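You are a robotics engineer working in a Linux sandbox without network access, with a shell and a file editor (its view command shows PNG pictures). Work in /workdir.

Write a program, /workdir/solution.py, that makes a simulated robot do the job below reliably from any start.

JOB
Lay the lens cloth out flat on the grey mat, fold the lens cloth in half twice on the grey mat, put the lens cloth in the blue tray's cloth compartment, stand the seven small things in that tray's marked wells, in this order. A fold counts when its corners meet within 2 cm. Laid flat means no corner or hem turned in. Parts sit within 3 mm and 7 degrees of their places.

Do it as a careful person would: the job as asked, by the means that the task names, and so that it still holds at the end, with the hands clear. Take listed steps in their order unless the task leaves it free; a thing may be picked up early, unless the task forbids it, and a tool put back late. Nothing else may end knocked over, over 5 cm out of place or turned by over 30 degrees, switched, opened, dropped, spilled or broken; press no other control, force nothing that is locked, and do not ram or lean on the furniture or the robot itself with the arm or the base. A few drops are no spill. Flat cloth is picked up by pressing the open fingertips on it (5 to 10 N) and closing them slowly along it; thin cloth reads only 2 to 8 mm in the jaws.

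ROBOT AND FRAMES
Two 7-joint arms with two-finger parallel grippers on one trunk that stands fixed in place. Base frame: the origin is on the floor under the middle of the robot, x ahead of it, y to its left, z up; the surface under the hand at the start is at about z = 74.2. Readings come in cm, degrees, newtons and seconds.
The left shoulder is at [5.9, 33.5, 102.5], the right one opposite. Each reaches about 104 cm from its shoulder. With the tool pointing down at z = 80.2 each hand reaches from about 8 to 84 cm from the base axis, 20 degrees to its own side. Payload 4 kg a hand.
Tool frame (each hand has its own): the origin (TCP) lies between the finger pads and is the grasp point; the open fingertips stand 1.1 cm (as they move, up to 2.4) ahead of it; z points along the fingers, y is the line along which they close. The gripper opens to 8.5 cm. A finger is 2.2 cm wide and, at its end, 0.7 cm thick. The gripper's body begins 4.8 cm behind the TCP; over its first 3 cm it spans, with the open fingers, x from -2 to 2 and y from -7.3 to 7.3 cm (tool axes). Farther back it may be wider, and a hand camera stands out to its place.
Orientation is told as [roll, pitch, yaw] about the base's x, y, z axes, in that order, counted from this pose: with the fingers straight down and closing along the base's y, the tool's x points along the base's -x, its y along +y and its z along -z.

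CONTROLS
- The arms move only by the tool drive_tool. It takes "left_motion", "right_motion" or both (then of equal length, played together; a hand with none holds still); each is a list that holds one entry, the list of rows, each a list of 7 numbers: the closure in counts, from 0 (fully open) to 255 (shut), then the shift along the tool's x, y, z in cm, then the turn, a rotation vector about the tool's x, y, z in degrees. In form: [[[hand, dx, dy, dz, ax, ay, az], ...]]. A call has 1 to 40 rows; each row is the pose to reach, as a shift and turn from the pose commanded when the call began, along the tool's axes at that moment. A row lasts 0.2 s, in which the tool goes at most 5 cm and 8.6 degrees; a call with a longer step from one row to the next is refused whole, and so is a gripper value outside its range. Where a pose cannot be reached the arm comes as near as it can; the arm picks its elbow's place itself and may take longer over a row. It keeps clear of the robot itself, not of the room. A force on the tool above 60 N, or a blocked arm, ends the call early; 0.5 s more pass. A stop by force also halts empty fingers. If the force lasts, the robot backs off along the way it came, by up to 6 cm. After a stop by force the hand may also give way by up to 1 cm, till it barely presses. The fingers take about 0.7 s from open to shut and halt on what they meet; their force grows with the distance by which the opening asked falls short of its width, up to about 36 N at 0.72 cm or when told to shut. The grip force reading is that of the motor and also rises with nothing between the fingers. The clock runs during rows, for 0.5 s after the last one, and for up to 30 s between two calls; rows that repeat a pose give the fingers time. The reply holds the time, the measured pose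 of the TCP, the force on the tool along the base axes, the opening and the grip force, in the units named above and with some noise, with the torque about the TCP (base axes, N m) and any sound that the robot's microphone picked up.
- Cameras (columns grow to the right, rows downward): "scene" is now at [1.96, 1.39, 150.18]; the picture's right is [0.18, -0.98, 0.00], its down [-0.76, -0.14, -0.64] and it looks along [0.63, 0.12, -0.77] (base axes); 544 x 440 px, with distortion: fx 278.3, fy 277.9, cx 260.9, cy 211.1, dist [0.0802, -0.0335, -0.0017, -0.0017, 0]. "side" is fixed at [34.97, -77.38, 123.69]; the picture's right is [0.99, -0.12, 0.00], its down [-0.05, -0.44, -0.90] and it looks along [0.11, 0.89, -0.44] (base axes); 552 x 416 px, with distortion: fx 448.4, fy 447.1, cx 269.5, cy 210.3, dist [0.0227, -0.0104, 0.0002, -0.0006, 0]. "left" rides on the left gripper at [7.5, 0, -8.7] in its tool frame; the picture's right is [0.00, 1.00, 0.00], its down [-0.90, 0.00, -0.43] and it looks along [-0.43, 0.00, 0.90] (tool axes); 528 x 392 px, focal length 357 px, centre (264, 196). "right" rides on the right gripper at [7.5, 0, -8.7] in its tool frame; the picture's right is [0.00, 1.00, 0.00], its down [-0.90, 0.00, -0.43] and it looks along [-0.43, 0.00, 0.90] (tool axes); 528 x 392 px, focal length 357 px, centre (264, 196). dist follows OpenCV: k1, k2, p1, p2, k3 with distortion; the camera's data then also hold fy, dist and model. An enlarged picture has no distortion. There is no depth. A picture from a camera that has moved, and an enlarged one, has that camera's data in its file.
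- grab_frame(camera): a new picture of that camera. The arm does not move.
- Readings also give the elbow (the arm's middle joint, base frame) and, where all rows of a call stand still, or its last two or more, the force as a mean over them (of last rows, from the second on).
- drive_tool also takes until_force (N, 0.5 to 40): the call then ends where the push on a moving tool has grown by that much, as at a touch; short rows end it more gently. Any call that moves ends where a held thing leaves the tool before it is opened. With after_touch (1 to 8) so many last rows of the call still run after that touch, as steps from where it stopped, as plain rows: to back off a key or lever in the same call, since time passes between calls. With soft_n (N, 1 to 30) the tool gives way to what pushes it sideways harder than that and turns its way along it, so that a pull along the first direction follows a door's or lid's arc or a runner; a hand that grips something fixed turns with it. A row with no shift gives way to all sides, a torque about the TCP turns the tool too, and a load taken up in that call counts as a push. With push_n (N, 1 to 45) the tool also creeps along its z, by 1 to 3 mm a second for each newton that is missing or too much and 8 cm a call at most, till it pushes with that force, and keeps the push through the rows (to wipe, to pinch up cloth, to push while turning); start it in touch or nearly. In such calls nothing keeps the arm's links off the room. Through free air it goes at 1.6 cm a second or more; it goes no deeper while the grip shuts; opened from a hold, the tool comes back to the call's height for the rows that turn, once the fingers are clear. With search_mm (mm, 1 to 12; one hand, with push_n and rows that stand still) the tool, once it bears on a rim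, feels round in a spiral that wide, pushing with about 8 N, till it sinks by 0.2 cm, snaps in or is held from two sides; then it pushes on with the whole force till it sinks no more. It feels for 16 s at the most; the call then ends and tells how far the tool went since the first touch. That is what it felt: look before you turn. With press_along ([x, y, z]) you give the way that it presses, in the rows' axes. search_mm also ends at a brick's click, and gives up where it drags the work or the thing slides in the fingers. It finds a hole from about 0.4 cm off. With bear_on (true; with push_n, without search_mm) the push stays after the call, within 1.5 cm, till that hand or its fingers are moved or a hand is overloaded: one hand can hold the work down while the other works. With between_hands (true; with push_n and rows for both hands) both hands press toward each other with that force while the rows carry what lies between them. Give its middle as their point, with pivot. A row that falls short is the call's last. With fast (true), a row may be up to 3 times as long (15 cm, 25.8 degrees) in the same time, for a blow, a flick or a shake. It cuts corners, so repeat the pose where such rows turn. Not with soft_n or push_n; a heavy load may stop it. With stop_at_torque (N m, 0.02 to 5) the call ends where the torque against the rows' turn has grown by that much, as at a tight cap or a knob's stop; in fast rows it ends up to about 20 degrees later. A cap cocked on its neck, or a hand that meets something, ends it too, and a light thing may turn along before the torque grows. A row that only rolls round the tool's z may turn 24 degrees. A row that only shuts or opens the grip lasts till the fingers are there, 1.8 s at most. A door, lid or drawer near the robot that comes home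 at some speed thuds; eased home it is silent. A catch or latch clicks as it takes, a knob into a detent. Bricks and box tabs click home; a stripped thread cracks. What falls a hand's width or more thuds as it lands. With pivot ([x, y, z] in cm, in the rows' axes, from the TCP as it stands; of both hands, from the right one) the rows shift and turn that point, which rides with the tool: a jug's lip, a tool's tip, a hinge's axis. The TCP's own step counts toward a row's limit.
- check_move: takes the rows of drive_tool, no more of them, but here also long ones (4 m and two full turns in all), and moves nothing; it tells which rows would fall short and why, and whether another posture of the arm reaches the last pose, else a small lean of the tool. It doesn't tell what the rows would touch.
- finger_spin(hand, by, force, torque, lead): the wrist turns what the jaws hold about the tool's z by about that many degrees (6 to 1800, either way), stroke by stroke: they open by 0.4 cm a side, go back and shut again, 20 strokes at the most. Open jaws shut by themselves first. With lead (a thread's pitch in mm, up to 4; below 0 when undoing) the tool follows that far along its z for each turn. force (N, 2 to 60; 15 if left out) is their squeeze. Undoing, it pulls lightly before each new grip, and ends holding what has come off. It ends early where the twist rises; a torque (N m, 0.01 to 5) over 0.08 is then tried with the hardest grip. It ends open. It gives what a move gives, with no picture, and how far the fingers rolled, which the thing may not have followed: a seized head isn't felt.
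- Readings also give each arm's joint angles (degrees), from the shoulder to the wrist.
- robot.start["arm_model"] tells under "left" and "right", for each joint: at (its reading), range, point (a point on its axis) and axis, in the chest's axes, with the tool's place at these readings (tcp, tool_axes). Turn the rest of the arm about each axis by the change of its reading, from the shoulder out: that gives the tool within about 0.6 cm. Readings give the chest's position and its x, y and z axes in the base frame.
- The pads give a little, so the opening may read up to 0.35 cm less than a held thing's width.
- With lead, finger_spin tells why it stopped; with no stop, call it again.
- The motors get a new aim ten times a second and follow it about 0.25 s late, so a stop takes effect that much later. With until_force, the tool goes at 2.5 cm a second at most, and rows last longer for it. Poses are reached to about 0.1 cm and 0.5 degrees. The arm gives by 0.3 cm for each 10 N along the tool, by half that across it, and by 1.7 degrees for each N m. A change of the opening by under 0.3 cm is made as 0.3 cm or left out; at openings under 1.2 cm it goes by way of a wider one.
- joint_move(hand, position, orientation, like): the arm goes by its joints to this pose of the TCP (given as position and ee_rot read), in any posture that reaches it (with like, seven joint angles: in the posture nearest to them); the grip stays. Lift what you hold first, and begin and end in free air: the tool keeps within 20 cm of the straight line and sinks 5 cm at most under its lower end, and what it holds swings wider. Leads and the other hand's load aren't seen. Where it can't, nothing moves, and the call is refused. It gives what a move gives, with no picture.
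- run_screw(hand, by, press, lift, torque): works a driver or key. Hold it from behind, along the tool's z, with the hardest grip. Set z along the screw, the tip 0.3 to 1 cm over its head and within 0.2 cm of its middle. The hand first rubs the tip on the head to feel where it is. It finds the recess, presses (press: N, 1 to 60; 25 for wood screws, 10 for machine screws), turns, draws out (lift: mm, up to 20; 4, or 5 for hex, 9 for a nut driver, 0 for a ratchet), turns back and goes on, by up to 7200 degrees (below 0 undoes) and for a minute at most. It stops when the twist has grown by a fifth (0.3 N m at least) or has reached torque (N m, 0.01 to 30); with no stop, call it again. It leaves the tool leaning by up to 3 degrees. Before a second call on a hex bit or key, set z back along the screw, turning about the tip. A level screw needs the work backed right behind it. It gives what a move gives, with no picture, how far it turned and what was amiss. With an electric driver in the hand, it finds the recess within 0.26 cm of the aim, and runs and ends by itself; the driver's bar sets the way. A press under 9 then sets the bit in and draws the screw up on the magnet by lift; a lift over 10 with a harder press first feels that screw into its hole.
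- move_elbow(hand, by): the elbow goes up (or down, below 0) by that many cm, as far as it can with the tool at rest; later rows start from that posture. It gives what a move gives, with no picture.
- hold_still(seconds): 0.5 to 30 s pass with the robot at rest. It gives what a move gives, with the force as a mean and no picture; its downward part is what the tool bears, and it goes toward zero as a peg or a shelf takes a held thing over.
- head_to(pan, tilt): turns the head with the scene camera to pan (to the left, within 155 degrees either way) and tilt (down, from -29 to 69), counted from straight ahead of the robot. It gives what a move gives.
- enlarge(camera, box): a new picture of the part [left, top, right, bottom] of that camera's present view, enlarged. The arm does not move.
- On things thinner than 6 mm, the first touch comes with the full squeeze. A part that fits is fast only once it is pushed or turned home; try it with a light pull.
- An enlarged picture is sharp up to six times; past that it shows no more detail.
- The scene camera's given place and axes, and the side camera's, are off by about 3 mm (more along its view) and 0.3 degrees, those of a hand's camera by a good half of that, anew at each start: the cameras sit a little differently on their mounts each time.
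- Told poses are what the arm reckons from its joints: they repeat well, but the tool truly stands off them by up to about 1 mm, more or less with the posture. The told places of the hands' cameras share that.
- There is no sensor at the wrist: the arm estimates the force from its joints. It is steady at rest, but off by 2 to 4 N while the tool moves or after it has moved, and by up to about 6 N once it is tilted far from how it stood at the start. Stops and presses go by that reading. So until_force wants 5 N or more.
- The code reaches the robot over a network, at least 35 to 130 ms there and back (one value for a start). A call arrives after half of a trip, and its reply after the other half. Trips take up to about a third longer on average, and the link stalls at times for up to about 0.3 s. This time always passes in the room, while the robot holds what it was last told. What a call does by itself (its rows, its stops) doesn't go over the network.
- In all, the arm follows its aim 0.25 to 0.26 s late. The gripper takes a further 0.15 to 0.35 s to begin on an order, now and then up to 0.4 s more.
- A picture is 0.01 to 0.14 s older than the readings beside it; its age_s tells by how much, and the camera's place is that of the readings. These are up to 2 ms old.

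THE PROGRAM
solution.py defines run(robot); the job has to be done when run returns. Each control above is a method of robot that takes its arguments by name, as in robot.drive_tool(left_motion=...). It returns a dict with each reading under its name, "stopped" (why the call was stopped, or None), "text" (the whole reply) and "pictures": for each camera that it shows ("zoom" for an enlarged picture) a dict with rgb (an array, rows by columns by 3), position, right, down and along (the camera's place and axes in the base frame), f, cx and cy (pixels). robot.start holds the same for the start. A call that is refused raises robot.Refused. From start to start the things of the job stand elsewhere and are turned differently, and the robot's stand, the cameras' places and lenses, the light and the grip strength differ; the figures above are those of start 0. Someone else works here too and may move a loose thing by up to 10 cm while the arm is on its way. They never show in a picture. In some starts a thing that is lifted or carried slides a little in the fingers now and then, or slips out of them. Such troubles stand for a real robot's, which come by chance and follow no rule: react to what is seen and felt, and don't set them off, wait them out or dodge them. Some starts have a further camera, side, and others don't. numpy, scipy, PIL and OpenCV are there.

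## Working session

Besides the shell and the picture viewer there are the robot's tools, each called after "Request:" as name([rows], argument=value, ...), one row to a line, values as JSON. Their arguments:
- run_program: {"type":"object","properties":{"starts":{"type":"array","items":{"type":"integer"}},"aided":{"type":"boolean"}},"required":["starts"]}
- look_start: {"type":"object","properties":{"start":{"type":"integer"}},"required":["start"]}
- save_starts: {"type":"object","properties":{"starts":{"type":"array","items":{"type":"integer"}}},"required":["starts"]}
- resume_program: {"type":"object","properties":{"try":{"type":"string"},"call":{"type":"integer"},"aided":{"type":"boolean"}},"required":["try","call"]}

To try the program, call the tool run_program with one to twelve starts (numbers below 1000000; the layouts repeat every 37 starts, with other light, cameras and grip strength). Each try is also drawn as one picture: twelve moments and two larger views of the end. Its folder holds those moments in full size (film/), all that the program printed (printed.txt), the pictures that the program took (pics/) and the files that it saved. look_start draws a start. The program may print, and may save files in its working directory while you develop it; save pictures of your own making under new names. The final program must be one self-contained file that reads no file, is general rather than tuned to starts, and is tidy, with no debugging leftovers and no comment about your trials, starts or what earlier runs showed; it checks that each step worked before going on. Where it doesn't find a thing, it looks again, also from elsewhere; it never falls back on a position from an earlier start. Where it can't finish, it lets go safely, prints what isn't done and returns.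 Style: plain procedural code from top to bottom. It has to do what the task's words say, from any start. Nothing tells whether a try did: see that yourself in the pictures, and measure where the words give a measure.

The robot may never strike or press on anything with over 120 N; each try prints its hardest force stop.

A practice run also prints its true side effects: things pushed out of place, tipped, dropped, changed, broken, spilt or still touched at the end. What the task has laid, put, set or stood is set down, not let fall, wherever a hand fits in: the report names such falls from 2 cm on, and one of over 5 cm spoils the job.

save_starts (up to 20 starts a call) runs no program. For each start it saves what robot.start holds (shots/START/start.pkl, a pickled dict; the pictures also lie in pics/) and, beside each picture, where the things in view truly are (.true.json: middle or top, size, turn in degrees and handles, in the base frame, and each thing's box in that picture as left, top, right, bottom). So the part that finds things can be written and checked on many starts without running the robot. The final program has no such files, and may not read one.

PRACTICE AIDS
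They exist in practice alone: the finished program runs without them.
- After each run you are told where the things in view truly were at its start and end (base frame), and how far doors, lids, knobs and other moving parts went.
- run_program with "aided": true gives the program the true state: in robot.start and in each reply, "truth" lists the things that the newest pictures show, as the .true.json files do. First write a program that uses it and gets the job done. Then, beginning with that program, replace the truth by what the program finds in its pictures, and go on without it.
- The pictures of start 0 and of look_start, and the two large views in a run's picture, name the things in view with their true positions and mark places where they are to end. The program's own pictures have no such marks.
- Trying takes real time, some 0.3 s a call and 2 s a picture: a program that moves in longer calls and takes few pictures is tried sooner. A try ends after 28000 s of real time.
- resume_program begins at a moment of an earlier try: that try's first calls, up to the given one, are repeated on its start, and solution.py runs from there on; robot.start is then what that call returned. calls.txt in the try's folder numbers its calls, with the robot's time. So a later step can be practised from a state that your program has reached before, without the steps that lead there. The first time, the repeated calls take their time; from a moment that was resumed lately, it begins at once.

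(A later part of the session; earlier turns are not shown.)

```bash
cd /workdir; ls dev | head -100; wc -l dev/base.py dev/cam.py dev/bench.py dev/see.py dev/things.py dev/cloth.py dev/fold.py dev/main.py; cat dev/mk.sh; cat dev/fake.py
```

```text
b1.py
b2.py
base.py
bench.py
cam.py
chk.py
cloth.py
cloth_069.py
cv0.py
cv1.py
dbg.py
dcloth.py
dfold.py
dthings.py
e1.py
e10.py
e11.py
e12.py
e13.py
e14.py
e15.py
e16.py
e17.py
e18.py
e19.py
e2.py
e20.py
e21.py
e22.py
e23.py
e24.py
e25.py
e26.py
e27.py
e28.py
e29.py
e3.py
e30.py
e31.py
e32.py
e33.py
e34.py
e35.py
e36.py
e37.py
e38.py
e39.py
e4.py
e40.py
e41.py
e42.py
e43.py
e44.py
e45.py
e46.py
e47.py
e48.py
e5.py
e6.py
e7.py
e8.py
e9.py
ecommon.py
fake.py
fold.py
fold_041.py
fold_060.py
fold_067.py
fold_069.py
fold_old.py
fs.py
lib.py
log.sh
main.py
mk.sh
ms.py
replay.py
rs.py
rt.py
s1.py
s2.py
s3.py
s4.py
s5.py
s6.py
see.py
sheet.py
sheet2.py
ss.py
t_apex.py
t_col.py
t_see.py
t_see2.py
t_see3.py
t_skew.py
t_well.py
t_well2.py
things.py
tobs.py
truths.py
  243 dev/base.py
   86 dev/cam.py
  159 dev/bench.py
  291 dev/see.py
  217 dev/things.py
  387 dev/cloth.py
  284 dev/fold.py
   55 dev/main.py
 1722 total
cd /workdir; F=""; for f in "$@"; do F="$F dev/$f.py"; done; cat dev/base.py dev/cam.py dev/bench.py $F > solution.py; python3 dev/chk.py
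exec(open('/workdir/dev/lib.py').read())
import pickle,glob
class Fake:
    Refused=RuntimeError
    def __init__(s):
        s.start=pickle.load(open(glob.glob('/workdir/shots/*/start.pkl')[0],'rb')); s.n=dict(s.start); s.rows=0
    def drive_tool(s,left_motion=None,right_motion=None,**k):
        n=dict(s.n)
        for h,m in (('left',left_motion),('right',right_motion)):
            if m:
                r=np.array(m[0][-1]); R=axes(h); p=pos(h)+R@r[1:4]; R=R@Rot.from_rotvec(r[4:],degrees=True).as_matrix(); rows=len(m[0])
                y0=attitude(h)[0]; n[h+'_position']=p.tolist(); e=Rot.from_matrix(R@tool_axes(0).T).as_euler('xyz',degrees=True); n[h+'_ee_rot']=e.tolist()
                y=y0+sum(wrap(b-a) for a,b in zip(*(lambda v:([0]+v,v))([-q[6] for q in m[0]]))); j=list(n[h+'_joint angles']); j[6]=(y-bearing(h,p)+180)*(1 if h=='right' else -1); n[h+'_joint angles']=j
                n[h+'_grip_width']=max(8.53*(1-r[0]/255),0.2); n[h+'_elbow']=SHOULDER[h].tolist()
        s.rows+=rows; s.n=n; return n
    def joint_move(s,hand,position,orientation,like):
        s.n={**s.n,hand+'_position':position,hand+'_ee_rot':orientation,hand+'_joint angles':like}; return s.n
def load(f):
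    pic,white,mat,yaw,t=pickle.load(open(f,'rb')); pic['tone']=(pic['rgb']/white).astype(np.float32); S.update(mat=mat,yaw=yaw)
    g=level_grid(mat,50,74.4,0.5); m=largest(sample(pic,pinkness(pic),g)>0.5); low,high=g[m].min(0)-3,g[m].max(0)+3
    return cloth_in(pic,level_grid((low+high)/2,max(high-low)/2+1,74.4,CELL))
def trace(*names):
    for name in names:
        def g(*a,_f=globals()[name],_n=name,**k):
            print('  ',_n,*[np.round(x,1) if isinstance(x,(np.ndarray,float)) else x for x in a if not isinstance(x,dict)]); return _f(*a,**k)
        globals()[name]=g
if __name__=='__main__':
    import sys
    begin(Fake()); S['hands']=list(HANDS); fs=iter(sorted(glob.glob('/workdir/runs/%s/c*.pkl'%sys.argv[1]))[:int(sys.argv[2])])
    def see_cloth():
        f=next(fs,None)
        if not f: return None
        c=load(f); S['tray']=vec(on_bench(-1.5,-32),0); park(); print(f[-7:],round(c['share'],2)); return c
    trace('brush_out','drag_side','lay_with_one','lay_with_two','slide'); lay_flat()
```

```bash
cd /workdir; cat dev/base.py dev/cam.py
```

```text
import itertools
import math
import re

import cv2
import numpy as np
from scipy import ndimage, optimize
from scipy.spatial.transform import Rotation as Rot

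HANDS = ("left", "right")
CAMERAS = ("left", "right", "scene")
OTHER = {"left": "right", "right": "left"}
SIDE = {"left": 1, "right": -1}
SHOULDER = {"left": np.array([6.0, 33.0, 102.5]), "right": np.array([6.0, -33.0, 102.5])}
UPPER_ARM, FOREARM, WRIST_TO_TCP = 42.08, 31.43, 30.95
ARM_SPAN = (25.0, 71.0)
WRIST_SWING = 160.0
FULL_OPENING = 8.53
TABLE_TOP = 74.0
MAT_TOP = 74.2
MAT_HALF = 19.0
WHITE_OVER_MAT = np.array([2.22, 2.14, 1.99])
CLOTH_SIDE = 30.0
CELL = 0.2
PINCH_OPENING = 5.5
UP = np.array([0.0, 0.0, 1.0])
S = {}


# ---------------------------------------------------------------- geometry

def vec(*parts):
    return np.concatenate([np.ravel(p) for p in parts]).astype(float)


def norm(v):
    return float(np.linalg.norm(v))


def unit(v):
    return np.asarray(v, float) / (norm(v) + 1e-12)


def heading(v):
    return math.degrees(math.atan2(v[1], v[0]))


def toward(degrees):
    return vec(math.cos(math.radians(degrees)), math.sin(math.radians(degrees)))


def left_of(v):
    return vec(-v[1], v[0])


def wrap(degrees, period=360.0):
    return (degrees + period / 2) % period - period / 2


def tool_axes(yaw, lean=(0.0, 0.0)):
    """Tool axes for a yaw and a lean (a level vector in degrees: where the fingers point)."""
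    tilt = Rot.from_rotvec([lean[1], -lean[0], 0.0], degrees=True)
    return (tilt * Rot.from_euler("z", yaw, degrees=True)).as_matrix() @ np.diag([-1.0, 1.0, -1.0])


def angle_between(a, b):
    return math.degrees(math.acos(np.clip((np.trace(a.T @ b) - 1) / 2, -1, 1)))


# ---------------------------------------------------------------- arms

def note(reply):
    S["now"] = reply
    return reply


def pos(hand):
    return vec(S["now"][hand + "_position"])


def axes(hand):
    return Rot.from_euler("xyz", S["now"][hand + "_ee_rot"], degrees=True).as_matrix() @ tool_axes(0)


def width(hand):
    return S["now"][hand + "_grip_width"]


def bearing(hand, p):
    return heading(p[:2] - SHOULDER[hand][:2])


def attitude(hand):
    """Present yaw (unwound as the wrist joint stands) and lean."""
    R = axes(hand)
    lean = unit(R[:2, 2]) * math.degrees(math.acos(np.clip(-R[2, 2], -1, 1)))
    yaw = heading(-(tool_axes(0) @ tool_axes(0, lean).T @ R)[:, 0])
    wrist = S["now"][hand + "_joint angles"][6]
    expected = bearing(hand, pos(hand)) - 180 + (wrist if hand == "right" else -wrist)
    return expected + wrap(yaw - expected), lean


def wrist_yaw(hand, p, yaw):
    """The same yaw, unwound into the wrist's range at p."""
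    middle = bearing(hand, p) - 180
    return middle + wrap(yaw - middle)


def swing(hand, p, yaw):
    """How far the wrist is turned from the middle of its range."""
    return yaw - bearing(hand, p) + 180


def wrist_place(p, lean):
    a = math.radians(norm(lean))
    return p - WRIST_TO_TCP * vec(math.sin(a) * unit(lean), -math.cos(a))


def arm_points(hand, p, lean):
    """Points along the forearm and the hand, with the elbow up."""
    wrist = wrist_place(p, lean_to_reach(hand, p, lean))
    out, span = unit(wrist - SHOULDER[hand]), norm(wrist - SHOULDER[hand])
    along = (UPPER_ARM ** 2 - FOREARM ** 2 + span ** 2) / (2 * span)
    elbow = SHOULDER[hand] + along * out + math.sqrt(max(UPPER_ARM ** 2 - along ** 2, 0)) * unit(UP - out[2] * out)
    return np.r_[np.linspace(elbow, wrist, 8), np.linspace(wrist, 0.75 * p + 0.25 * wrist, 8)]


def arms_apart(plans):
    """The least distance between the two arms' middle lines at their planned places on the bench."""
    a, b = (arm_points(h, vec(plans[h]["xy"], 76.5), plans[h]["lean"]) for h in HANDS)
    return np.linalg.norm(a[:, None] - b, axis=-1).min()


def overreach(hand, p, lean):
    """By how much the wrist would be too far from the shoulder (above 0) or too near it (below 0)."""
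    span = norm(wrist_place(p, lean) - SHOULDER[hand])
    return span - np.clip(span, *ARM_SPAN)


def lean_to_reach(hand, p, lean=(0.0, 0.0)):
    """The lean, with as much more of it to or from the shoulder as the arm needs to get to p."""
    lean = vec(lean)
    sign = np.sign(overreach(hand, p, lean))
    if not sign:
        return lean
    out, least, most = sign * toward(bearing(hand, p)), 0.0, max(80 - norm(lean), 1.0)
    for _ in range(11):
        more = (least + most) / 2
        least, most = (more, most) if sign * overreach(hand, p, lean + more * out) > 0 else (least, more)
    return lean + most * out


def counts(opening):
    return float(np.clip(255 * (1 - opening / FULL_OPENING), 0, 255))


def play(paths, **options):
    """Plays rows given per hand as (position, axes, opening) in the base frame."""
    first, total = 0, len(next(iter(paths.values())))
    while first < total:
        gap = max(max(norm(path[first][0] - pos(h)) / 4.7, angle_between(path[first][1], axes(h)) / 8.2)
                  for h, path in paths.items())
        lead = min(int(gap), 20)
        motions = {}
        for hand, path in paths.items():
            p0, R0 = pos(hand), axes(hand)
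            rows = [vec(counts(g), R0.T @ (p - p0), Rot.from_matrix(R0.T @ R).as_rotvec(degrees=True))
                    for p, R, g in path[first:first + 40 - lead]]
            rows = [vec(rows[0][0], rows[0][1:] * (k + 1) / (lead + 1)) for k in range(lead)] + rows
            motions[hand + "_motion"] = [[row.tolist() for row in rows]]
            S["opening"][hand] = FULL_OPENING * (1 - rows[-1][0] / 255)
        stopped = note(S["robot"].drive_tool(**motions, **options))["stopped"] or ""
        if stopped and "left the tool" not in stopped:
            return stopped
        row = re.search(r"row (\d+)", stopped)
        first += max(int(row.group(1)) - lead, 1) if row else 40 - lead
    return None


def move(routes, step=4.5, turn=7.8, rest=0, **options):
    """Moves hands together through waypoints: dicts with any of p, yaw, lean, opening, step."""
    at = {h: dict(zip(("yaw", "lean"), attitude(h)), p=pos(h), opening=S["opening"][h]) for h in routes}
    paths = {h: [] for h in routes}

    def between(h, a, b, t):
        p = a["p"] + t * (b["p"] - a["p"])
        lean = lean_to_reach(h, p, a["lean"] + t * (b["lean"] - a["lean"]))
        return p, tool_axes(a["yaw"] + t * (b["yaw"] - a["yaw"]), lean), b["opening"]

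    for ways in zip(*routes.values()):
        to = {h: {**at[h], "step": step, **way} for h, way in zip(routes, ways)}
        ts = np.linspace(0, 1, 41)
        effort = np.zeros(40)
        for h in routes:
            to[h]["p"], to[h]["lean"] = vec(to[h]["p"]), vec(to[h]["lean"])
            poses = [between(h, at[h], to[h], t) for t in ts]
            effort = np.maximum(effort, [max(norm(b[0] - a[0]) / to[h]["step"], angle_between(a[1], b[1]) / turn, 1e-6)
                                         for a, b in zip(poses, poses[1:])])
        done = vec(0, np.cumsum(effort))
        for t in np.interp(np.linspace(0, done[-1], math.ceil(done[-1]) + 1)[1:], done, ts):
            for h in routes:
                paths[h].append(between(h, at[h], to[h], t))
        at = to
    return play({h: path + [path[-1]] * rest for h, path in paths.items()}, **options)


def go(hand, *ways, **options):
    return move({hand: ways}, **options)


def begin(robot):
    S.update(robot=robot, now=robot.start, opening={h: FULL_OPENING for h in HANDS},
             eye=vec(robot.start["pictures"]["scene"]["position"][:2]), gaze=vec(0, 0), mount=np.zeros(6),
             white={camera: 200.0 for camera in CAMERAS}, loose=[], stowed=[])


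def settle_posture(hand, p, yaw):
    """Goes by the joints to an upright, elbow-up posture."""
    side = 1 if hand == "right" else -1
    b = bearing(hand, p)
    like = [side * b, 20, 0, 85, 0, 75, side * wrap(yaw - b + 180)]
    try:
        note(S["robot"].joint_move(hand=hand, position=p.tolist(), orientation=[0, 0, wrap(yaw)], like=like))
    except S["robot"].Refused:
        note(S["robot"].move_elbow(hand=hand, by=20))


def tip_ahead(opening):
    """How far the fingertips stand ahead of the TCP."""
    return 2.4 - 5.7 * (0.9945 - math.sqrt(1 - (opening / 11.4 - 0.1045) ** 2))


def gripper_gap(p, R, opening, balls):
    """The least gap between the gripper at a pose and balls given as rows of x, y, z, radius."""
    if not len(balls):
        return 99.0
    half = opening / 2
    boxes = np.array([[-1.1, 1.1, half + 0.8, -2.0, 2.4], [-1.9, 1.9, min(half + 3.2, 7.3), -4.8, -1.5],
                      [-2.0, 2.0, 7.3, -7.8, -4.8], [-4.5, 4.5, 4.5, -35.0, -7.8], [0.0, 9.2, 2.5, -11.0, -7.0]])
    x, y, z = ((balls[:, :3] - p) @ R).T[:, :, None]
    outside = np.maximum([np.maximum(boxes[:, 0] - x, x - boxes[:, 1]), abs(y) - boxes[:, 2],
                          np.maximum(boxes[:, 3] - z, z - boxes[:, 4])], 0)
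    return float((np.linalg.norm(outside, axis=0) - balls[:, 3:]).min())


# ---------------------------------------------------------------- cameras

def lens(pic):
    K = np.array([[pic["f"], 0, pic["cx"]], [0, pic.get("fy", pic["f"]), pic["cy"]], [0, 0, 1.0]])
    return K, np.asarray(pic.get("dist", np.zeros(5)), float)


def frame_of(pic):
    return np.array([pic["right"], pic["down"], pic["along"]], float)


def project(pic, points):
    """Pixel places (column, row) of points in the base frame."""
    q = (np.asarray(points, float) - pic["position"]) @ frame_of(pic).T
    depth = np.maximum(q[..., 2], 1e-3)
    x, y = q[..., 0] / depth, q[..., 1] / depth
    K, (k1, k2, p1, p2, k3) = lens(pic)
    r2 = np.minimum(x * x + y * y, 2.0)
    radial = 1 + r2 * (k1 + r2 * (k2 + r2 * k3))
    x, y = x * radial + 2 * p1 * x * y + p2 * (r2 + 2 * x * x), y * radial + p1 * (r2 + 2 * y * y) + 2 * p2 * x * y
    return np.stack([K[0, 0] * x + K[0, 2] - 0.5, K[1, 1] * y + K[1, 2] - 0.5], -1)


def rays(pic, pixels):
    pixels = np.asarray(pixels, float)
    flat = cv2.undistortPoints(pixels.reshape(-1, 1, 2) + 0.5, *lens(pic)).reshape(-1, 2)
    d = np.c_[flat, np.ones(len(flat))] @ frame_of(pic)
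    return (d / np.linalg.norm(d, axis=1, keepdims=True)).reshape(pixels.shape[:-1] + (3,))


def on_level(pic, pixels, z):
    """Where the pixels' rays meet the height z."""
    d = rays(pic, pixels)
    return (pic["position"] + d * (z - pic["position"][2]) / np.minimum(d[..., 2:], -1e-3))[..., :2]


def level_grid(centre, half, z, cell):
    """Points of a level square, laid out as seen from above with x up and y to the left."""
    steps = np.arange(half, -half - cell / 2, -cell)
    x, y = np.meshgrid(centre[0] + steps, centre[1] + steps, indexing="ij")
    return np.stack([x, y, np.full_like(x, z)], -1)


def sample(pic, image, points, outside=0):
    uv = project(pic, points).astype(np.float32)
    return cv2.remap(image, uv[..., 0], uv[..., 1], cv2.INTER_LINEAR, borderValue=outside)


def remounted(pic, mount):
    """The picture with its camera shifted (cm) and turned (degrees) along the camera's own axes."""
    frame = frame_of(pic)
    right, down, along = Rot.from_rotvec(mount[3:], degrees=True).as_matrix().T @ frame
    return {**pic, "position": pic["position"] + mount[:3] @ frame, "right": right, "down": down, "along": along}


def corrected(pic, camera):
    """The picture with its camera's true place and with "tone": its colours as shares of the table's white."""
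    tone = (pic["rgb"] / S["white"][camera]).astype(np.float32)
    return {**remounted(pic, S["mount"] * (camera == "scene")), "tone": tone}


def photo(camera):
    return corrected(S["robot"].grab_frame(camera=camera)["pictures"][camera], camera)


def zoom(camera, pic, points):
    """An enlarged picture that holds the given points; pic is the camera's present whole view."""
    size = vec(pic["rgb"].shape[1::-1])
    uv = project(pic, np.reshape(points, (-1, 3)))
    half = min(max(np.ptp(uv, axis=0) / size), 1.0) * size / 2
    middle = np.clip((uv.min(0) + uv.max(0)) / 2, half, size - half)
    reply = S["robot"].enlarge(camera=camera, box=vec(middle - half, middle + half).tolist())
    return corrected(reply["pictures"]["zoom"], camera)


def pinkness(pic):
    r, g, b = np.moveaxis(cv2.GaussianBlur(pic["tone"], (0, 0), 0.8), -1, 0)
    return np.minimum((r - g) / 0.34, (b - g) / 0.11) / (r + 0.05)


def largest(mask):
    """The largest connected part of a mask, without its specks."""
    labels, count = ndimage.label(ndimage.binary_opening(mask, np.ones((2, 2))))
    return labels == 1 + np.argmax(np.bincount(labels.ravel(), minlength=2)[1:])
```

```bash
cd /workdir; cat dev/cloth.py
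```

```text
# ---------------------------------------------------------------- the cloth: seeing it

def cloth_in(pic, grid):
    """The cloth from above: a mask, its points, its outline and its share of the open size; None if unseen."""
    mask = ndimage.binary_fill_holes(largest(sample(pic, pinkness(pic), grid) > 0.5))
    if mask.sum() * CELL ** 2 < 30:
        return None
    edge, points = contour_of(mask)[:, 0], grid[mask][:, :2]
    inner = ndimage.binary_erosion(mask, iterations=2).astype(np.float32)
    light = np.log(sample(pic, pic["tone"].sum(-1), grid) + 0.02)
    light = cv2.GaussianBlur(light * inner, (0, 0), 1.5) / (cv2.GaussianBlur(inner, (0, 0), 1.5) + 1e-6)
    relief = 100 * np.maximum(np.hypot(*np.gradient(light)) / CELL * inner - 0.05, 0)
    return dict(pic=pic, mask=mask, grid=grid, points=points, outline=grid[edge[:, 1], edge[:, 0], :2],
                relief=relief[mask], middle=points.mean(0), share=len(points) * CELL ** 2 / CLOTH_SIDE ** 2)


def contour_of(mask):
    return max(cv2.findContours(mask.astype(np.uint8), cv2.RETR_EXTERNAL, cv2.CHAIN_APPROX_NONE)[0], key=len)


def see_cloth():
    """Clears the view and looks for the cloth from the head."""
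    park()
    grid = level_grid(on_bench(5, 0), 65, MAT_TOP, 0.5)
    for aim in ((0, 8), (0, 40), (0, -30), (30, 0)):
        turn_head(on_bench(*aim))
        mask = largest(sample(S["scene"], pinkness(S["scene"]), grid) > 0.5)
        if mask.sum() > 200:
            low, high = grid[mask].min(0) - 3, grid[mask].max(0) + 3
            pic = zoom("scene", S["scene"], [vec(x, y, MAT_TOP) for x in (low[0], high[0]) for y in (low[1], high[1])])
            return cloth_in(pic, level_grid((low + high) / 2, max(high - low) / 2 + 1, MAT_TOP + 0.2, CELL))
    return None


def cloth_tips(cloth):
    """Tips of the outline: their place, the direction into the cloth, their angle and how creased they look."""
    outline, points, tips = cloth["outline"], cloth["points"], []
    near = [points[np.linalg.norm(points - p, axis=1) < 4.5] for p in outline]
    angles = np.array([len(n) for n in near]) * CELL ** 2 / (math.pi * 4.5 ** 2) * 360
    for k in np.argsort(angles):
        if angles[k] < 140 and all(norm(outline[k] - t["p"]) > 6 for t in tips):
            creased = cloth["relief"][np.linalg.norm(points - outline[k], axis=1) < 8].mean()
            tips.append(dict(p=outline[k], inward=unit(near[k].mean(0) - outline[k]), angle=angles[k], creased=creased))
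    return tips


def frame_round(cloth):
    """The corners of the least rectangle round the cloth, keyed by their signs along the bench's x and y."""
    corners = cv2.boxPoints(cv2.minAreaRect(cloth["outline"].astype(np.float32))).astype(float)
    local = from_bench(corners)
    local -= local.mean(0)
    first = np.argmax(local.sum(1))
    order = np.argsort([(heading(q) - heading(local[first]) + 1) % 360 for q in local])
    return dict(zip(((1, 1), (-1, 1), (-1, -1), (1, -1)), corners[order]))


def corner_gaps(cloth):
    return {k: np.linalg.norm(cloth["outline"] - c, axis=1).min() for k, c in frame_round(cloth).items()}


def frame_size(cloth):
    c = frame_round(cloth)
    return vec(norm(c[1, 1] - c[-1, 1]), norm(c[1, 1] - c[1, -1]))


def side_middle(frame, side):
    return np.mean([c for k, c in frame.items() if np.dot(k, side) > 0], axis=0)


def side_flaws(cloth, side):
    """How creased the cloth looks along one side, and how much is missing at that side's corners."""
    frame = frame_round(cloth)
    middle = side_middle(frame, side)
    strip = (middle - cloth["points"]) @ unit(middle - cloth["middle"]) < 6
    return cloth["relief"][strip].mean() + sum(gap for k, gap in corner_gaps(cloth).items() if np.dot(k, side) > 0)


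def is_flat(cloth):
    return cloth["share"] > 0.945 and min(frame_size(cloth)) > 29.1 and max(corner_gaps(cloth).values()) < 1.3


# ---------------------------------------------------------------- the cloth: handling it

def press_height(opening, lean):
    """The TCP's height when the fingertips rest on the cloth."""
    a = math.radians(norm(lean))
    return MAT_TOP + 0.13 + tip_ahead(opening) * math.cos(a) + 1.0 * math.sin(a)


def corner_pose(spot, lean, opening):
    """The TCP's place when the lower corners of the leaning fingertips touch the cloth at spot."""
    a = math.radians(norm(lean))
    return vec(spot + (1.05 * math.cos(a) - tip_ahead(opening) * math.sin(a)) * unit(lean), press_height(opening, lean))


def plan_pinch(hand, xy, closing, partner=None, turn=0.0, aside=0.0):
    """A pose to pinch at xy, closing near the given heading, with the wrist tilted aside from the partner hand."""
    p, plans = vec(xy, 76.5), []
    for off in (0, 15, -15, 30, -30, 45, -45, 60, -60, 75, -75, 90):
        for flip in (0, 180):
            yaw = wrist_yaw(hand, p, closing + off - 90 + flip)
            wanted = aside and aside * toward(yaw) @ unit(partner - xy)
            leans = [a * toward(yaw) for a in sorted(range(-40, 41, 2), key=lambda a: abs(a - wanted))]
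            lean = next((a for a in leans if not overreach(hand, p + 2 * UP, a)), None)
            if lean is None or abs(swing(hand, p, yaw)) > WRIST_SWING:
                continue
            cost = abs(off) + 1.5 * norm(lean - wanted * toward(yaw)) + aside + max(abs(swing(hand, p, yaw + turn)) - 135, 0)
            cost += 200 * max(1 - gripper_gap(p, tool_axes(yaw, lean), PINCH_OPENING, obstacles()), 0)
            cost += 100 * max(-21.3 - from_bench(xy)[0], 0)
            if partner is not None and toward(yaw) @ unit(partner - xy) < -0.3:
                cost += 30 + 10 * max(27 - norm(partner - xy), 0)
            plans.append(dict(xy=xy, yaw=yaw, lean=lean, cost=cost))
    return min(plans, key=lambda plan: plan["cost"], default=dict(cost=1e4))


def hover(plans, opening):
    """Brings the hands from above to just over their planned places."""
    move({h: [dict(p=vec(pos(h)[:2], max(pos(h)[2], 92))),
              dict(p=vec(plan["xy"], 92), yaw=plan["yaw"], lean=plan["lean"], opening=opening)]
          for h, plan in plans.items()})
    move({h: [dict(p=vec(plan["xy"], 78.5), lean=plan["lean"])] for h, plan in plans.items()}, rest=1)


def pinch(plans, opening=PINCH_OPENING):
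    """Presses the open fingertips on the cloth, shuts them and lifts a little; tells which hands hold it."""
    hover(plans, opening)
    move({h: [dict(p=vec(plan["xy"], press_height(opening, plan["lean"]) + 0.1), step=1)] for h, plan in plans.items()})
    play({h: [(pos(h), axes(h), g) for g in (opening,) * 4 + (0,)] for h in plans}, push_n=8)
    move({h: [dict(p=pos(h) + 3 * UP, step=1.5)] for h in plans}, rest=2)
    return holding(plans)


def holding(hands):
    return [h for h in hands if width(h) > 0.06]


def let_go(hands):
    """Lowers the hands to the mat, opens them and lifts them clear."""
    move({h: [dict(p=vec(pos(h)[:2], 77.5), step=2)] for h in hands})
    move({h: [dict(opening=4)] for h in hands}, rest=3)
    move({h: [dict(p=pos(h) + 10 * UP, step=3)] for h in hands})


def easy_yaw(hand, p, yaw):
    """The nearest yaw that the wrist can keep at p."""
    turned = swing(hand, p, yaw)
    return yaw - turned + np.clip(turned, -WRIST_SWING, WRIST_SWING)


def lay(ends, way, path):
    """Lays the hanging cloth down along way; path holds (distance short of each hand's end, height) pairs."""
    def stop(h, back, z):
        p = vec(ends[h] - back * way, z)
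        return dict(p=p, step=2.5, lean=(0, 0), yaw=easy_yaw(h, p, attitude(h)[0]))

    move({h: [stop(h, *path[0])] for h in ends}, rest=3)
    move({h: [stop(h, *point) for point in path[1:]] for h in ends})
    let_go(ends)


def lay_with_one(hand):
    """Lifts the cloth right off the bench with one hand and draws it out slantwise over the mat."""
    here = from_bench(pos(hand))
    stops = [vec(on_bench(here[0] + 2, here[1] - 4 * np.sign(here[1])), 88), vec(on_bench(0.7 * here[0], 0), 106)]
    go(hand, *[dict(p=p, step=3, lean=(0, 0), yaw=easy_yaw(hand, p, attitude(hand)[0])) for p in stops])
    way = toward(S["yaw"] + 50)
    lay({hand: S["mat"] + 17 * way}, way, ((42, 118), (40, 110), (31, 99), (19, 88), (8, 80), (0, 77.5)))
    return -way


def lay_with_two(plans, turn, way, end):
    """Lifts the cloth by two pinches, swings them square to the bench, stretches it and lays it down."""
    middle, line = (pos("left") + pos("right"))[:2] / 2, (pos("left") - pos("right"))[:2]
    span, across = norm(line) - 1, toward(S["yaw"] + 90)
    routes = {h: [] for h in HANDS}
    for t in np.linspace(0, 1, 6):
        for h in HANDS:
            xy = middle + t * (S["mat"] - middle) + SIDE[h] * span / 2 * toward(heading(line) + t * turn)
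            p = vec(xy, 97 + 11 * min(2 * t, 1))
            routes[h].append(dict(p=p, step=3, lean=(0, 0), yaw=easy_yaw(h, p, plans[h]["yaw"] + t * turn)))
    move(routes, rest=2)
    if len(holding(HANDS)) == 2:
        move({h: [dict(p=vec(S["mat"] + SIDE[h] * min(span + 12, 35) / 2 * across, 108), step=0.5)] for h in HANDS},
             until_force=5)
        span = norm(pos("left") - pos("right")) - 0.6
    ends = {h: on_bench(way * end, SIDE[h] * min(span, 32) / 2) for h in HANDS}
    lay(ends, way * toward(S["yaw"]), ((38, 105), (36, 100), (27, 92), (16, 84), (7, 79), (0, 77.5)))
    return -way * toward(S["yaw"])


def plan_press(hand, xy, partner, shift):
    """A pose to press shut fingertips on the cloth at xy and to draw them along by shift."""
    places = [vec(xy, 76.7), vec(xy + shift, 76.7)]

    def cost(yaw):
        gap = min(gripper_gap(p, tool_axes(yaw, lean_to_reach(hand, p)), 0, obstacles()) for p in places)
        turned = max(abs(swing(hand, p, yaw)) for p in places)
        return abs(wrap(yaw - heading(partner - xy))) + 200 * max(1 - gap, 0) + 9 * max(turned - 150, 0)

    yaw = min((wrist_yaw(hand, places[0], heading(partner - xy) + off) for off in range(-90, 91, 30)), key=cost)
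    lean = max((lean_to_reach(hand, p + 2 * UP) for p in places), key=norm)
    return dict(xy=xy - 2.4 * np.radians(lean), yaw=yaw, lean=lean, shift=shift, cost=cost(yaw) + 2 * norm(lean))


def drag(spots, shifts):
    """Presses both hands' shut fingertips on the cloth and draws it along the mat."""
    options = [{h: plan_press(h, spots[k], spots[1 - k], shifts[k]) for k, h in enumerate(pair)}
               for pair in (HANDS, HANDS[::-1])]
    plans = min(options, key=lambda plans: sum(p["cost"] for p in plans.values()) + 30 * max(21 - arms_apart(plans), 0))
    hover(plans, 0)
    for h in HANDS:
        go(h, dict(p=pos(h) - 4 * UP, step=0.5), until_force=5)
    move({h: [dict(p=pos(h) - 0.1 * UP), dict(p=pos(h) + vec(plan["shift"], -0.1), step=1)] for h, plan in plans.items()})
    move({h: [dict(p=pos(h) + 10 * UP)] for h in HANDS})


def slide(hand, p, shift, speed):
    """Sets the hand down at p from just above it, draws it along by shift and lifts it a little."""
    end = p + vec(shift, 0)
    go(hand, dict(p=p + 0.6 * UP, step=1), dict(p=p, step=0.3), dict(p=p), dict(p=end, step=speed), dict(p=end),
       dict(p=end + 2 * UP, step=1))


def stroke(hands, xy, shift, z, speed=0.6):
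    """Draws the shut fingertips of the handier hand from xy by shift, at the height z."""
    plans = {h: plan_press(h, xy, xy + toward(bearing(h, xy) - 90 * SIDE[h]), shift) for h in hands}
    hand = min(hands, key=lambda h: plans[h]["cost"] + norm(xy - SHOULDER[h][:2]) / 2)
    plan = plans[hand]
    p = vec(plan["xy"], z + np.abs(tool_axes(plan["yaw"], plan["lean"])[2]) @ (1.0, 0.65, tip_ahead(0)))
    rise(hand, 88)
    go(hand, dict(p=vec(p[:2], 88), yaw=plan["yaw"], lean=plan["lean"], opening=0), dict(p=p + 2 * UP, step=3), rest=1)
    slide(hand, p, shift, speed)
    rise(hand, 88)


def brush_out(cloth, key, height):
    """Brushes outward just over a corner, which turns back what lies folded on top there."""
    corner = frame_round(cloth)[key]
    gap = corner - cloth["outline"][np.argmin(np.linalg.norm(cloth["outline"] - corner, axis=1))]
    way = unit(unit(gap) + unit(corner - cloth["middle"]))
    stroke(HANDS, corner - 2 * gap - 2.5 * way, 2 * gap + 3 * way, MAT_TOP + height, 1.2)


def drag_side(cloth, side, least):
    """Draws one side (a sign along the bench's x or y) outward to its place on the mat, and by least at any rate."""
    frame = frame_round(cloth)
    keys = [k for k in frame if np.dot(k, side) > 0]
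    spots = [spot_inside(cloth, frame[k], 1.2) for k in keys]
    out = np.mean([from_bench(frame[k]) @ side for k in keys])
    reach = min(max(CLOTH_SIDE / 2, out + least), MAT_HALF + (2 if side[0] else 1))
    goals = [on_bench(*(reach * vec(side) + (CLOTH_SIDE / 2 + 0.2) * (vec(k) - side))) for k in keys]
    shifts = [goal - frame[k] for k, goal in zip(keys, goals)]
    line = unit(spots[0] - spots[1])
    sideways = (shifts[0] + shifts[1]) / 2 @ line
    drag(spots, [s - (sideways - np.clip(sideways, -0.3 * least, 0.3 * least)) * line for s in shifts])


def spot_inside(cloth, corner, margin):
    """The point nearest to corner that lies that far inside the outline."""
    inner = cloth["grid"][ndimage.distance_transform_edt(cloth["mask"]) * CELL > margin][:, :2]
    return inner[np.argmin(np.linalg.norm(inner - corner, axis=1))]


# ---------------------------------------------------------------- the cloth: laying it out flat

def times_held(held, xy):
    """In how many rounds on end the part of the cloth at xy was pinched; held lists places and counts."""
    return max([times for place, times in held if norm(place - xy) < 9], default=0)


def plan_two(cloth, trailing, attempt, held):
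    """The best two tips to take, one of them on the side that trailed: the ends of a hem if one shows."""
    pairs, options = list(itertools.permutations(cloth_tips(cloth), 2)), []
    last = (cloth["outline"] @ trailing).max()
    widest = max(pairs, key=lambda pair: norm(pair[0]["p"] - pair[1]["p"]), default=())
    diagonal = [t["p"] for t in widest if norm(widest[0]["p"] - widest[1]["p"]) > 34]
    for a, b in pairs:
        line = a["p"] - b["p"]
        length, turn = norm(line), wrap(S["yaw"] + 90 - heading(line))
        behind = sorted(last - t["p"] @ trailing for t in (a, b))
        if length < 20 or abs(turn) > 105 or behind[0] > (5 if cloth["share"] < 0.6 else 40):
            continue
        body = left_of(unit(line)) * np.sign((cloth["middle"] - a["p"]) @ left_of(line))
        hem = ((cloth["outline"] - a["p"]) @ body).min() > (-5 if diagonal else -3.3) and length < 33.5
        grips = {}
        for h, tip in (("left", a), ("right", b)):
            xy = tip["p"] + (3.1, 3.7, 2.7)[attempt % 3] * tip["inward"]
            closing = heading(body) + (0, 0, 90)[attempt % 3] + (0 if hem else 45)
            apex = all(norm(tip["p"] - p) > 9 for p in diagonal) if diagonal else last - tip["p"] @ trailing < 5
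            if hem and apex and (0.36 if diagonal else 0.42) < cloth["share"] < 0.58 and tip["angle"] > 68 and length > 23.5:
                xy, closing = xy + 5 * tip["inward"], heading(tip["inward"]) + 90
            elif hem and cloth["share"] > 0.6 and (length < 27.5 or tip["creased"] > 4):
                xy = xy + 2 * body
            grips[h] = (xy, closing)
        for aside in (0, 20):
            plans = {h: plan_pinch(h, *grips[h], grips[OTHER[h]][0], turn, aside) for h in HANDS}
            cost = sum(plan["cost"] for plan in plans.values()) / 8
            if cost < 30 and arms_apart(plans) > 16.5 and norm(grips["left"][0] - grips["right"][0]) > 14:
                cost += sum(t["angle"] / 25 + min(t["creased"], 12) / 2 for t in (a, b)) + abs(turn) / 20
                cost += sum(6 * max(times_held(held, t["p"]) - 1, 0) for t in (a, b))
                cost += behind[0] / 2 + behind[1] / 4 + (1.5 * abs(length - 30) - 25 if hem else abs(length - 33))
                way = -1 if hem and toward(heading(body) + turn) @ toward(S["yaw"]) > 0 else 1
                end = 17 if hem else np.clip(60 - norm(S["mat"]), 4, 12)
                options.append(dict(plans=plans, turn=turn, way=way, end=end, cost=cost))
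                break
    return min(options, key=lambda option: option["cost"], default=None)


def plan_one(cloth, pull, attempt):
    """A hand and a pinch near the end of the cloth that lies farthest along pull."""
    options = []
    for tip in cloth_tips(cloth):
        for inset in (3.2, 4.5, 6.5):
            xy = tip["p"] + (inset + attempt % 3 * 0.6) * tip["inward"]
            for h in S["hands"]:
                plan = plan_pinch(h, xy, heading(tip["inward"]) + (45, -45, 90)[attempt % 3])
                cost = plan["cost"] / 8 + inset - (tip["p"] - cloth["middle"]) @ pull + tip["angle"] / 20
                options.append((cost + norm(xy - SHOULDER[h][:2]) / 10, h, plan))
    return min(options, key=lambda option: option[0])[1:]


def is_in_place(cloth):
    frame = frame_round(cloth)
    turn = wrap(heading(frame[1, 1] - frame[-1, 1]) - S["yaw"])
    return abs(turn) < 6 and abs(from_bench(np.array(list(frame.values())))).max() < MAT_HALF - 0.8


def best_drag(cloth, tried, ahead):
    """The side to draw outward, and how far: away from what is tucked in, or to bring a flat cloth into place."""
    short, off, options = CLOTH_SIDE - 0.3 - frame_size(cloth), from_bench(cloth["middle"]), []
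    for side in ((1, 0), (-1, 0), (0, 1), (0, -1)):
        missing, flaws = max(np.abs(side) @ short, 0), side_flaws(cloth, -vec(side))
        if is_flat(cloth):
            options.append((-off @ side, side, 1.0))
        elif side not in tried and (missing > 0.5 or max(corner_gaps(cloth).values()) > 1.3 and flaws > 2.5):
            if missing < 2 or flaws > 2.5 or side[0] * ahead > 0 or side[1]:
                options.append((2 * missing + min(flaws, 6) / 2 + 2 * side[0] * ahead, side, 2 * missing + 3))
    return max(options)[1:] if options else None


def smooth_out(cloth, trailing):
    """Brushes out the corners of a nearly open cloth, and draws it along, which rolls out what is tucked under it."""
    tried, brushed, ahead = [], [], trailing @ toward(S["yaw"])
    for _ in range(11):
        if is_flat(cloth) and is_in_place(cloth):
            break
        before, pull, gaps = cloth["share"], best_drag(cloth, tried, ahead), corner_gaps(cloth)
        ears = [k for k in gaps if 1.3 <= gaps[k] < 7 and brushed.count(k) < (1 if pull else 2)]
        if ears and not ahead and min(frame_size(cloth)) > 29 or ears and not pull:
            brushed.append(max(ears, key=gaps.get))
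            brush_out(cloth, brushed[-1], 0.42 - 0.13 * brushed.count(brushed[-1]))
        elif pull:
            drag_side(cloth, vec(pull[0]), pull[1])
            tried, ahead = tried + [pull[0]], ahead * (not pull[0][0])
        else:
            break
        cloth = see_cloth()
        if cloth is None or cloth["share"] < 0.68:
            break
        if cloth["share"] > before + 0.015:
            tried = tried[-1:]
    return cloth


def lay_flat():
    """Works the cloth open until it lies flat and square on the mat; gives its last view, or None."""
    best, attempt, missed, held, trailing = 0.0, 0, False, [], toward(S["yaw"] + 155)
    for turn in range(24):
        cloth = see_cloth()
        if cloth and cloth["share"] > 0.68 and max(frame_size(cloth)) < 33 and not missed:
            cloth = smooth_out(cloth, trailing)
        if cloth is None or is_flat(cloth) and is_in_place(cloth):
            return cloth
        attempt, best = (0, cloth["share"]) if cloth["share"] > best + 0.02 else (attempt + 1, best)
        aside = from_bench(cloth["middle"])[1]
        two = abs(aside) < 15 and (turn or cloth["share"] > 0.33) and plan_two(cloth, trailing, attempt, held)
        pull = unit(S["mat"] - cloth["middle"]) if aside > 15 else toward(S["yaw"] + 135) if aside < -15 else trailing
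        plans = two["plans"] if two else dict([plan_one(cloth, pull, attempt)])
        missed = len(pinch(plans)) < len(plans)
        if missed:
            let_go(plans)
        else:
            trailing = lay_with_two(plans, two["turn"], two["way"], two["end"]) if two else lay_with_one(*plans)
        held = [(pos(h)[:2], times_held(held, plan["xy"]) + 1) for h, plan in plans.items()]
    return None
```

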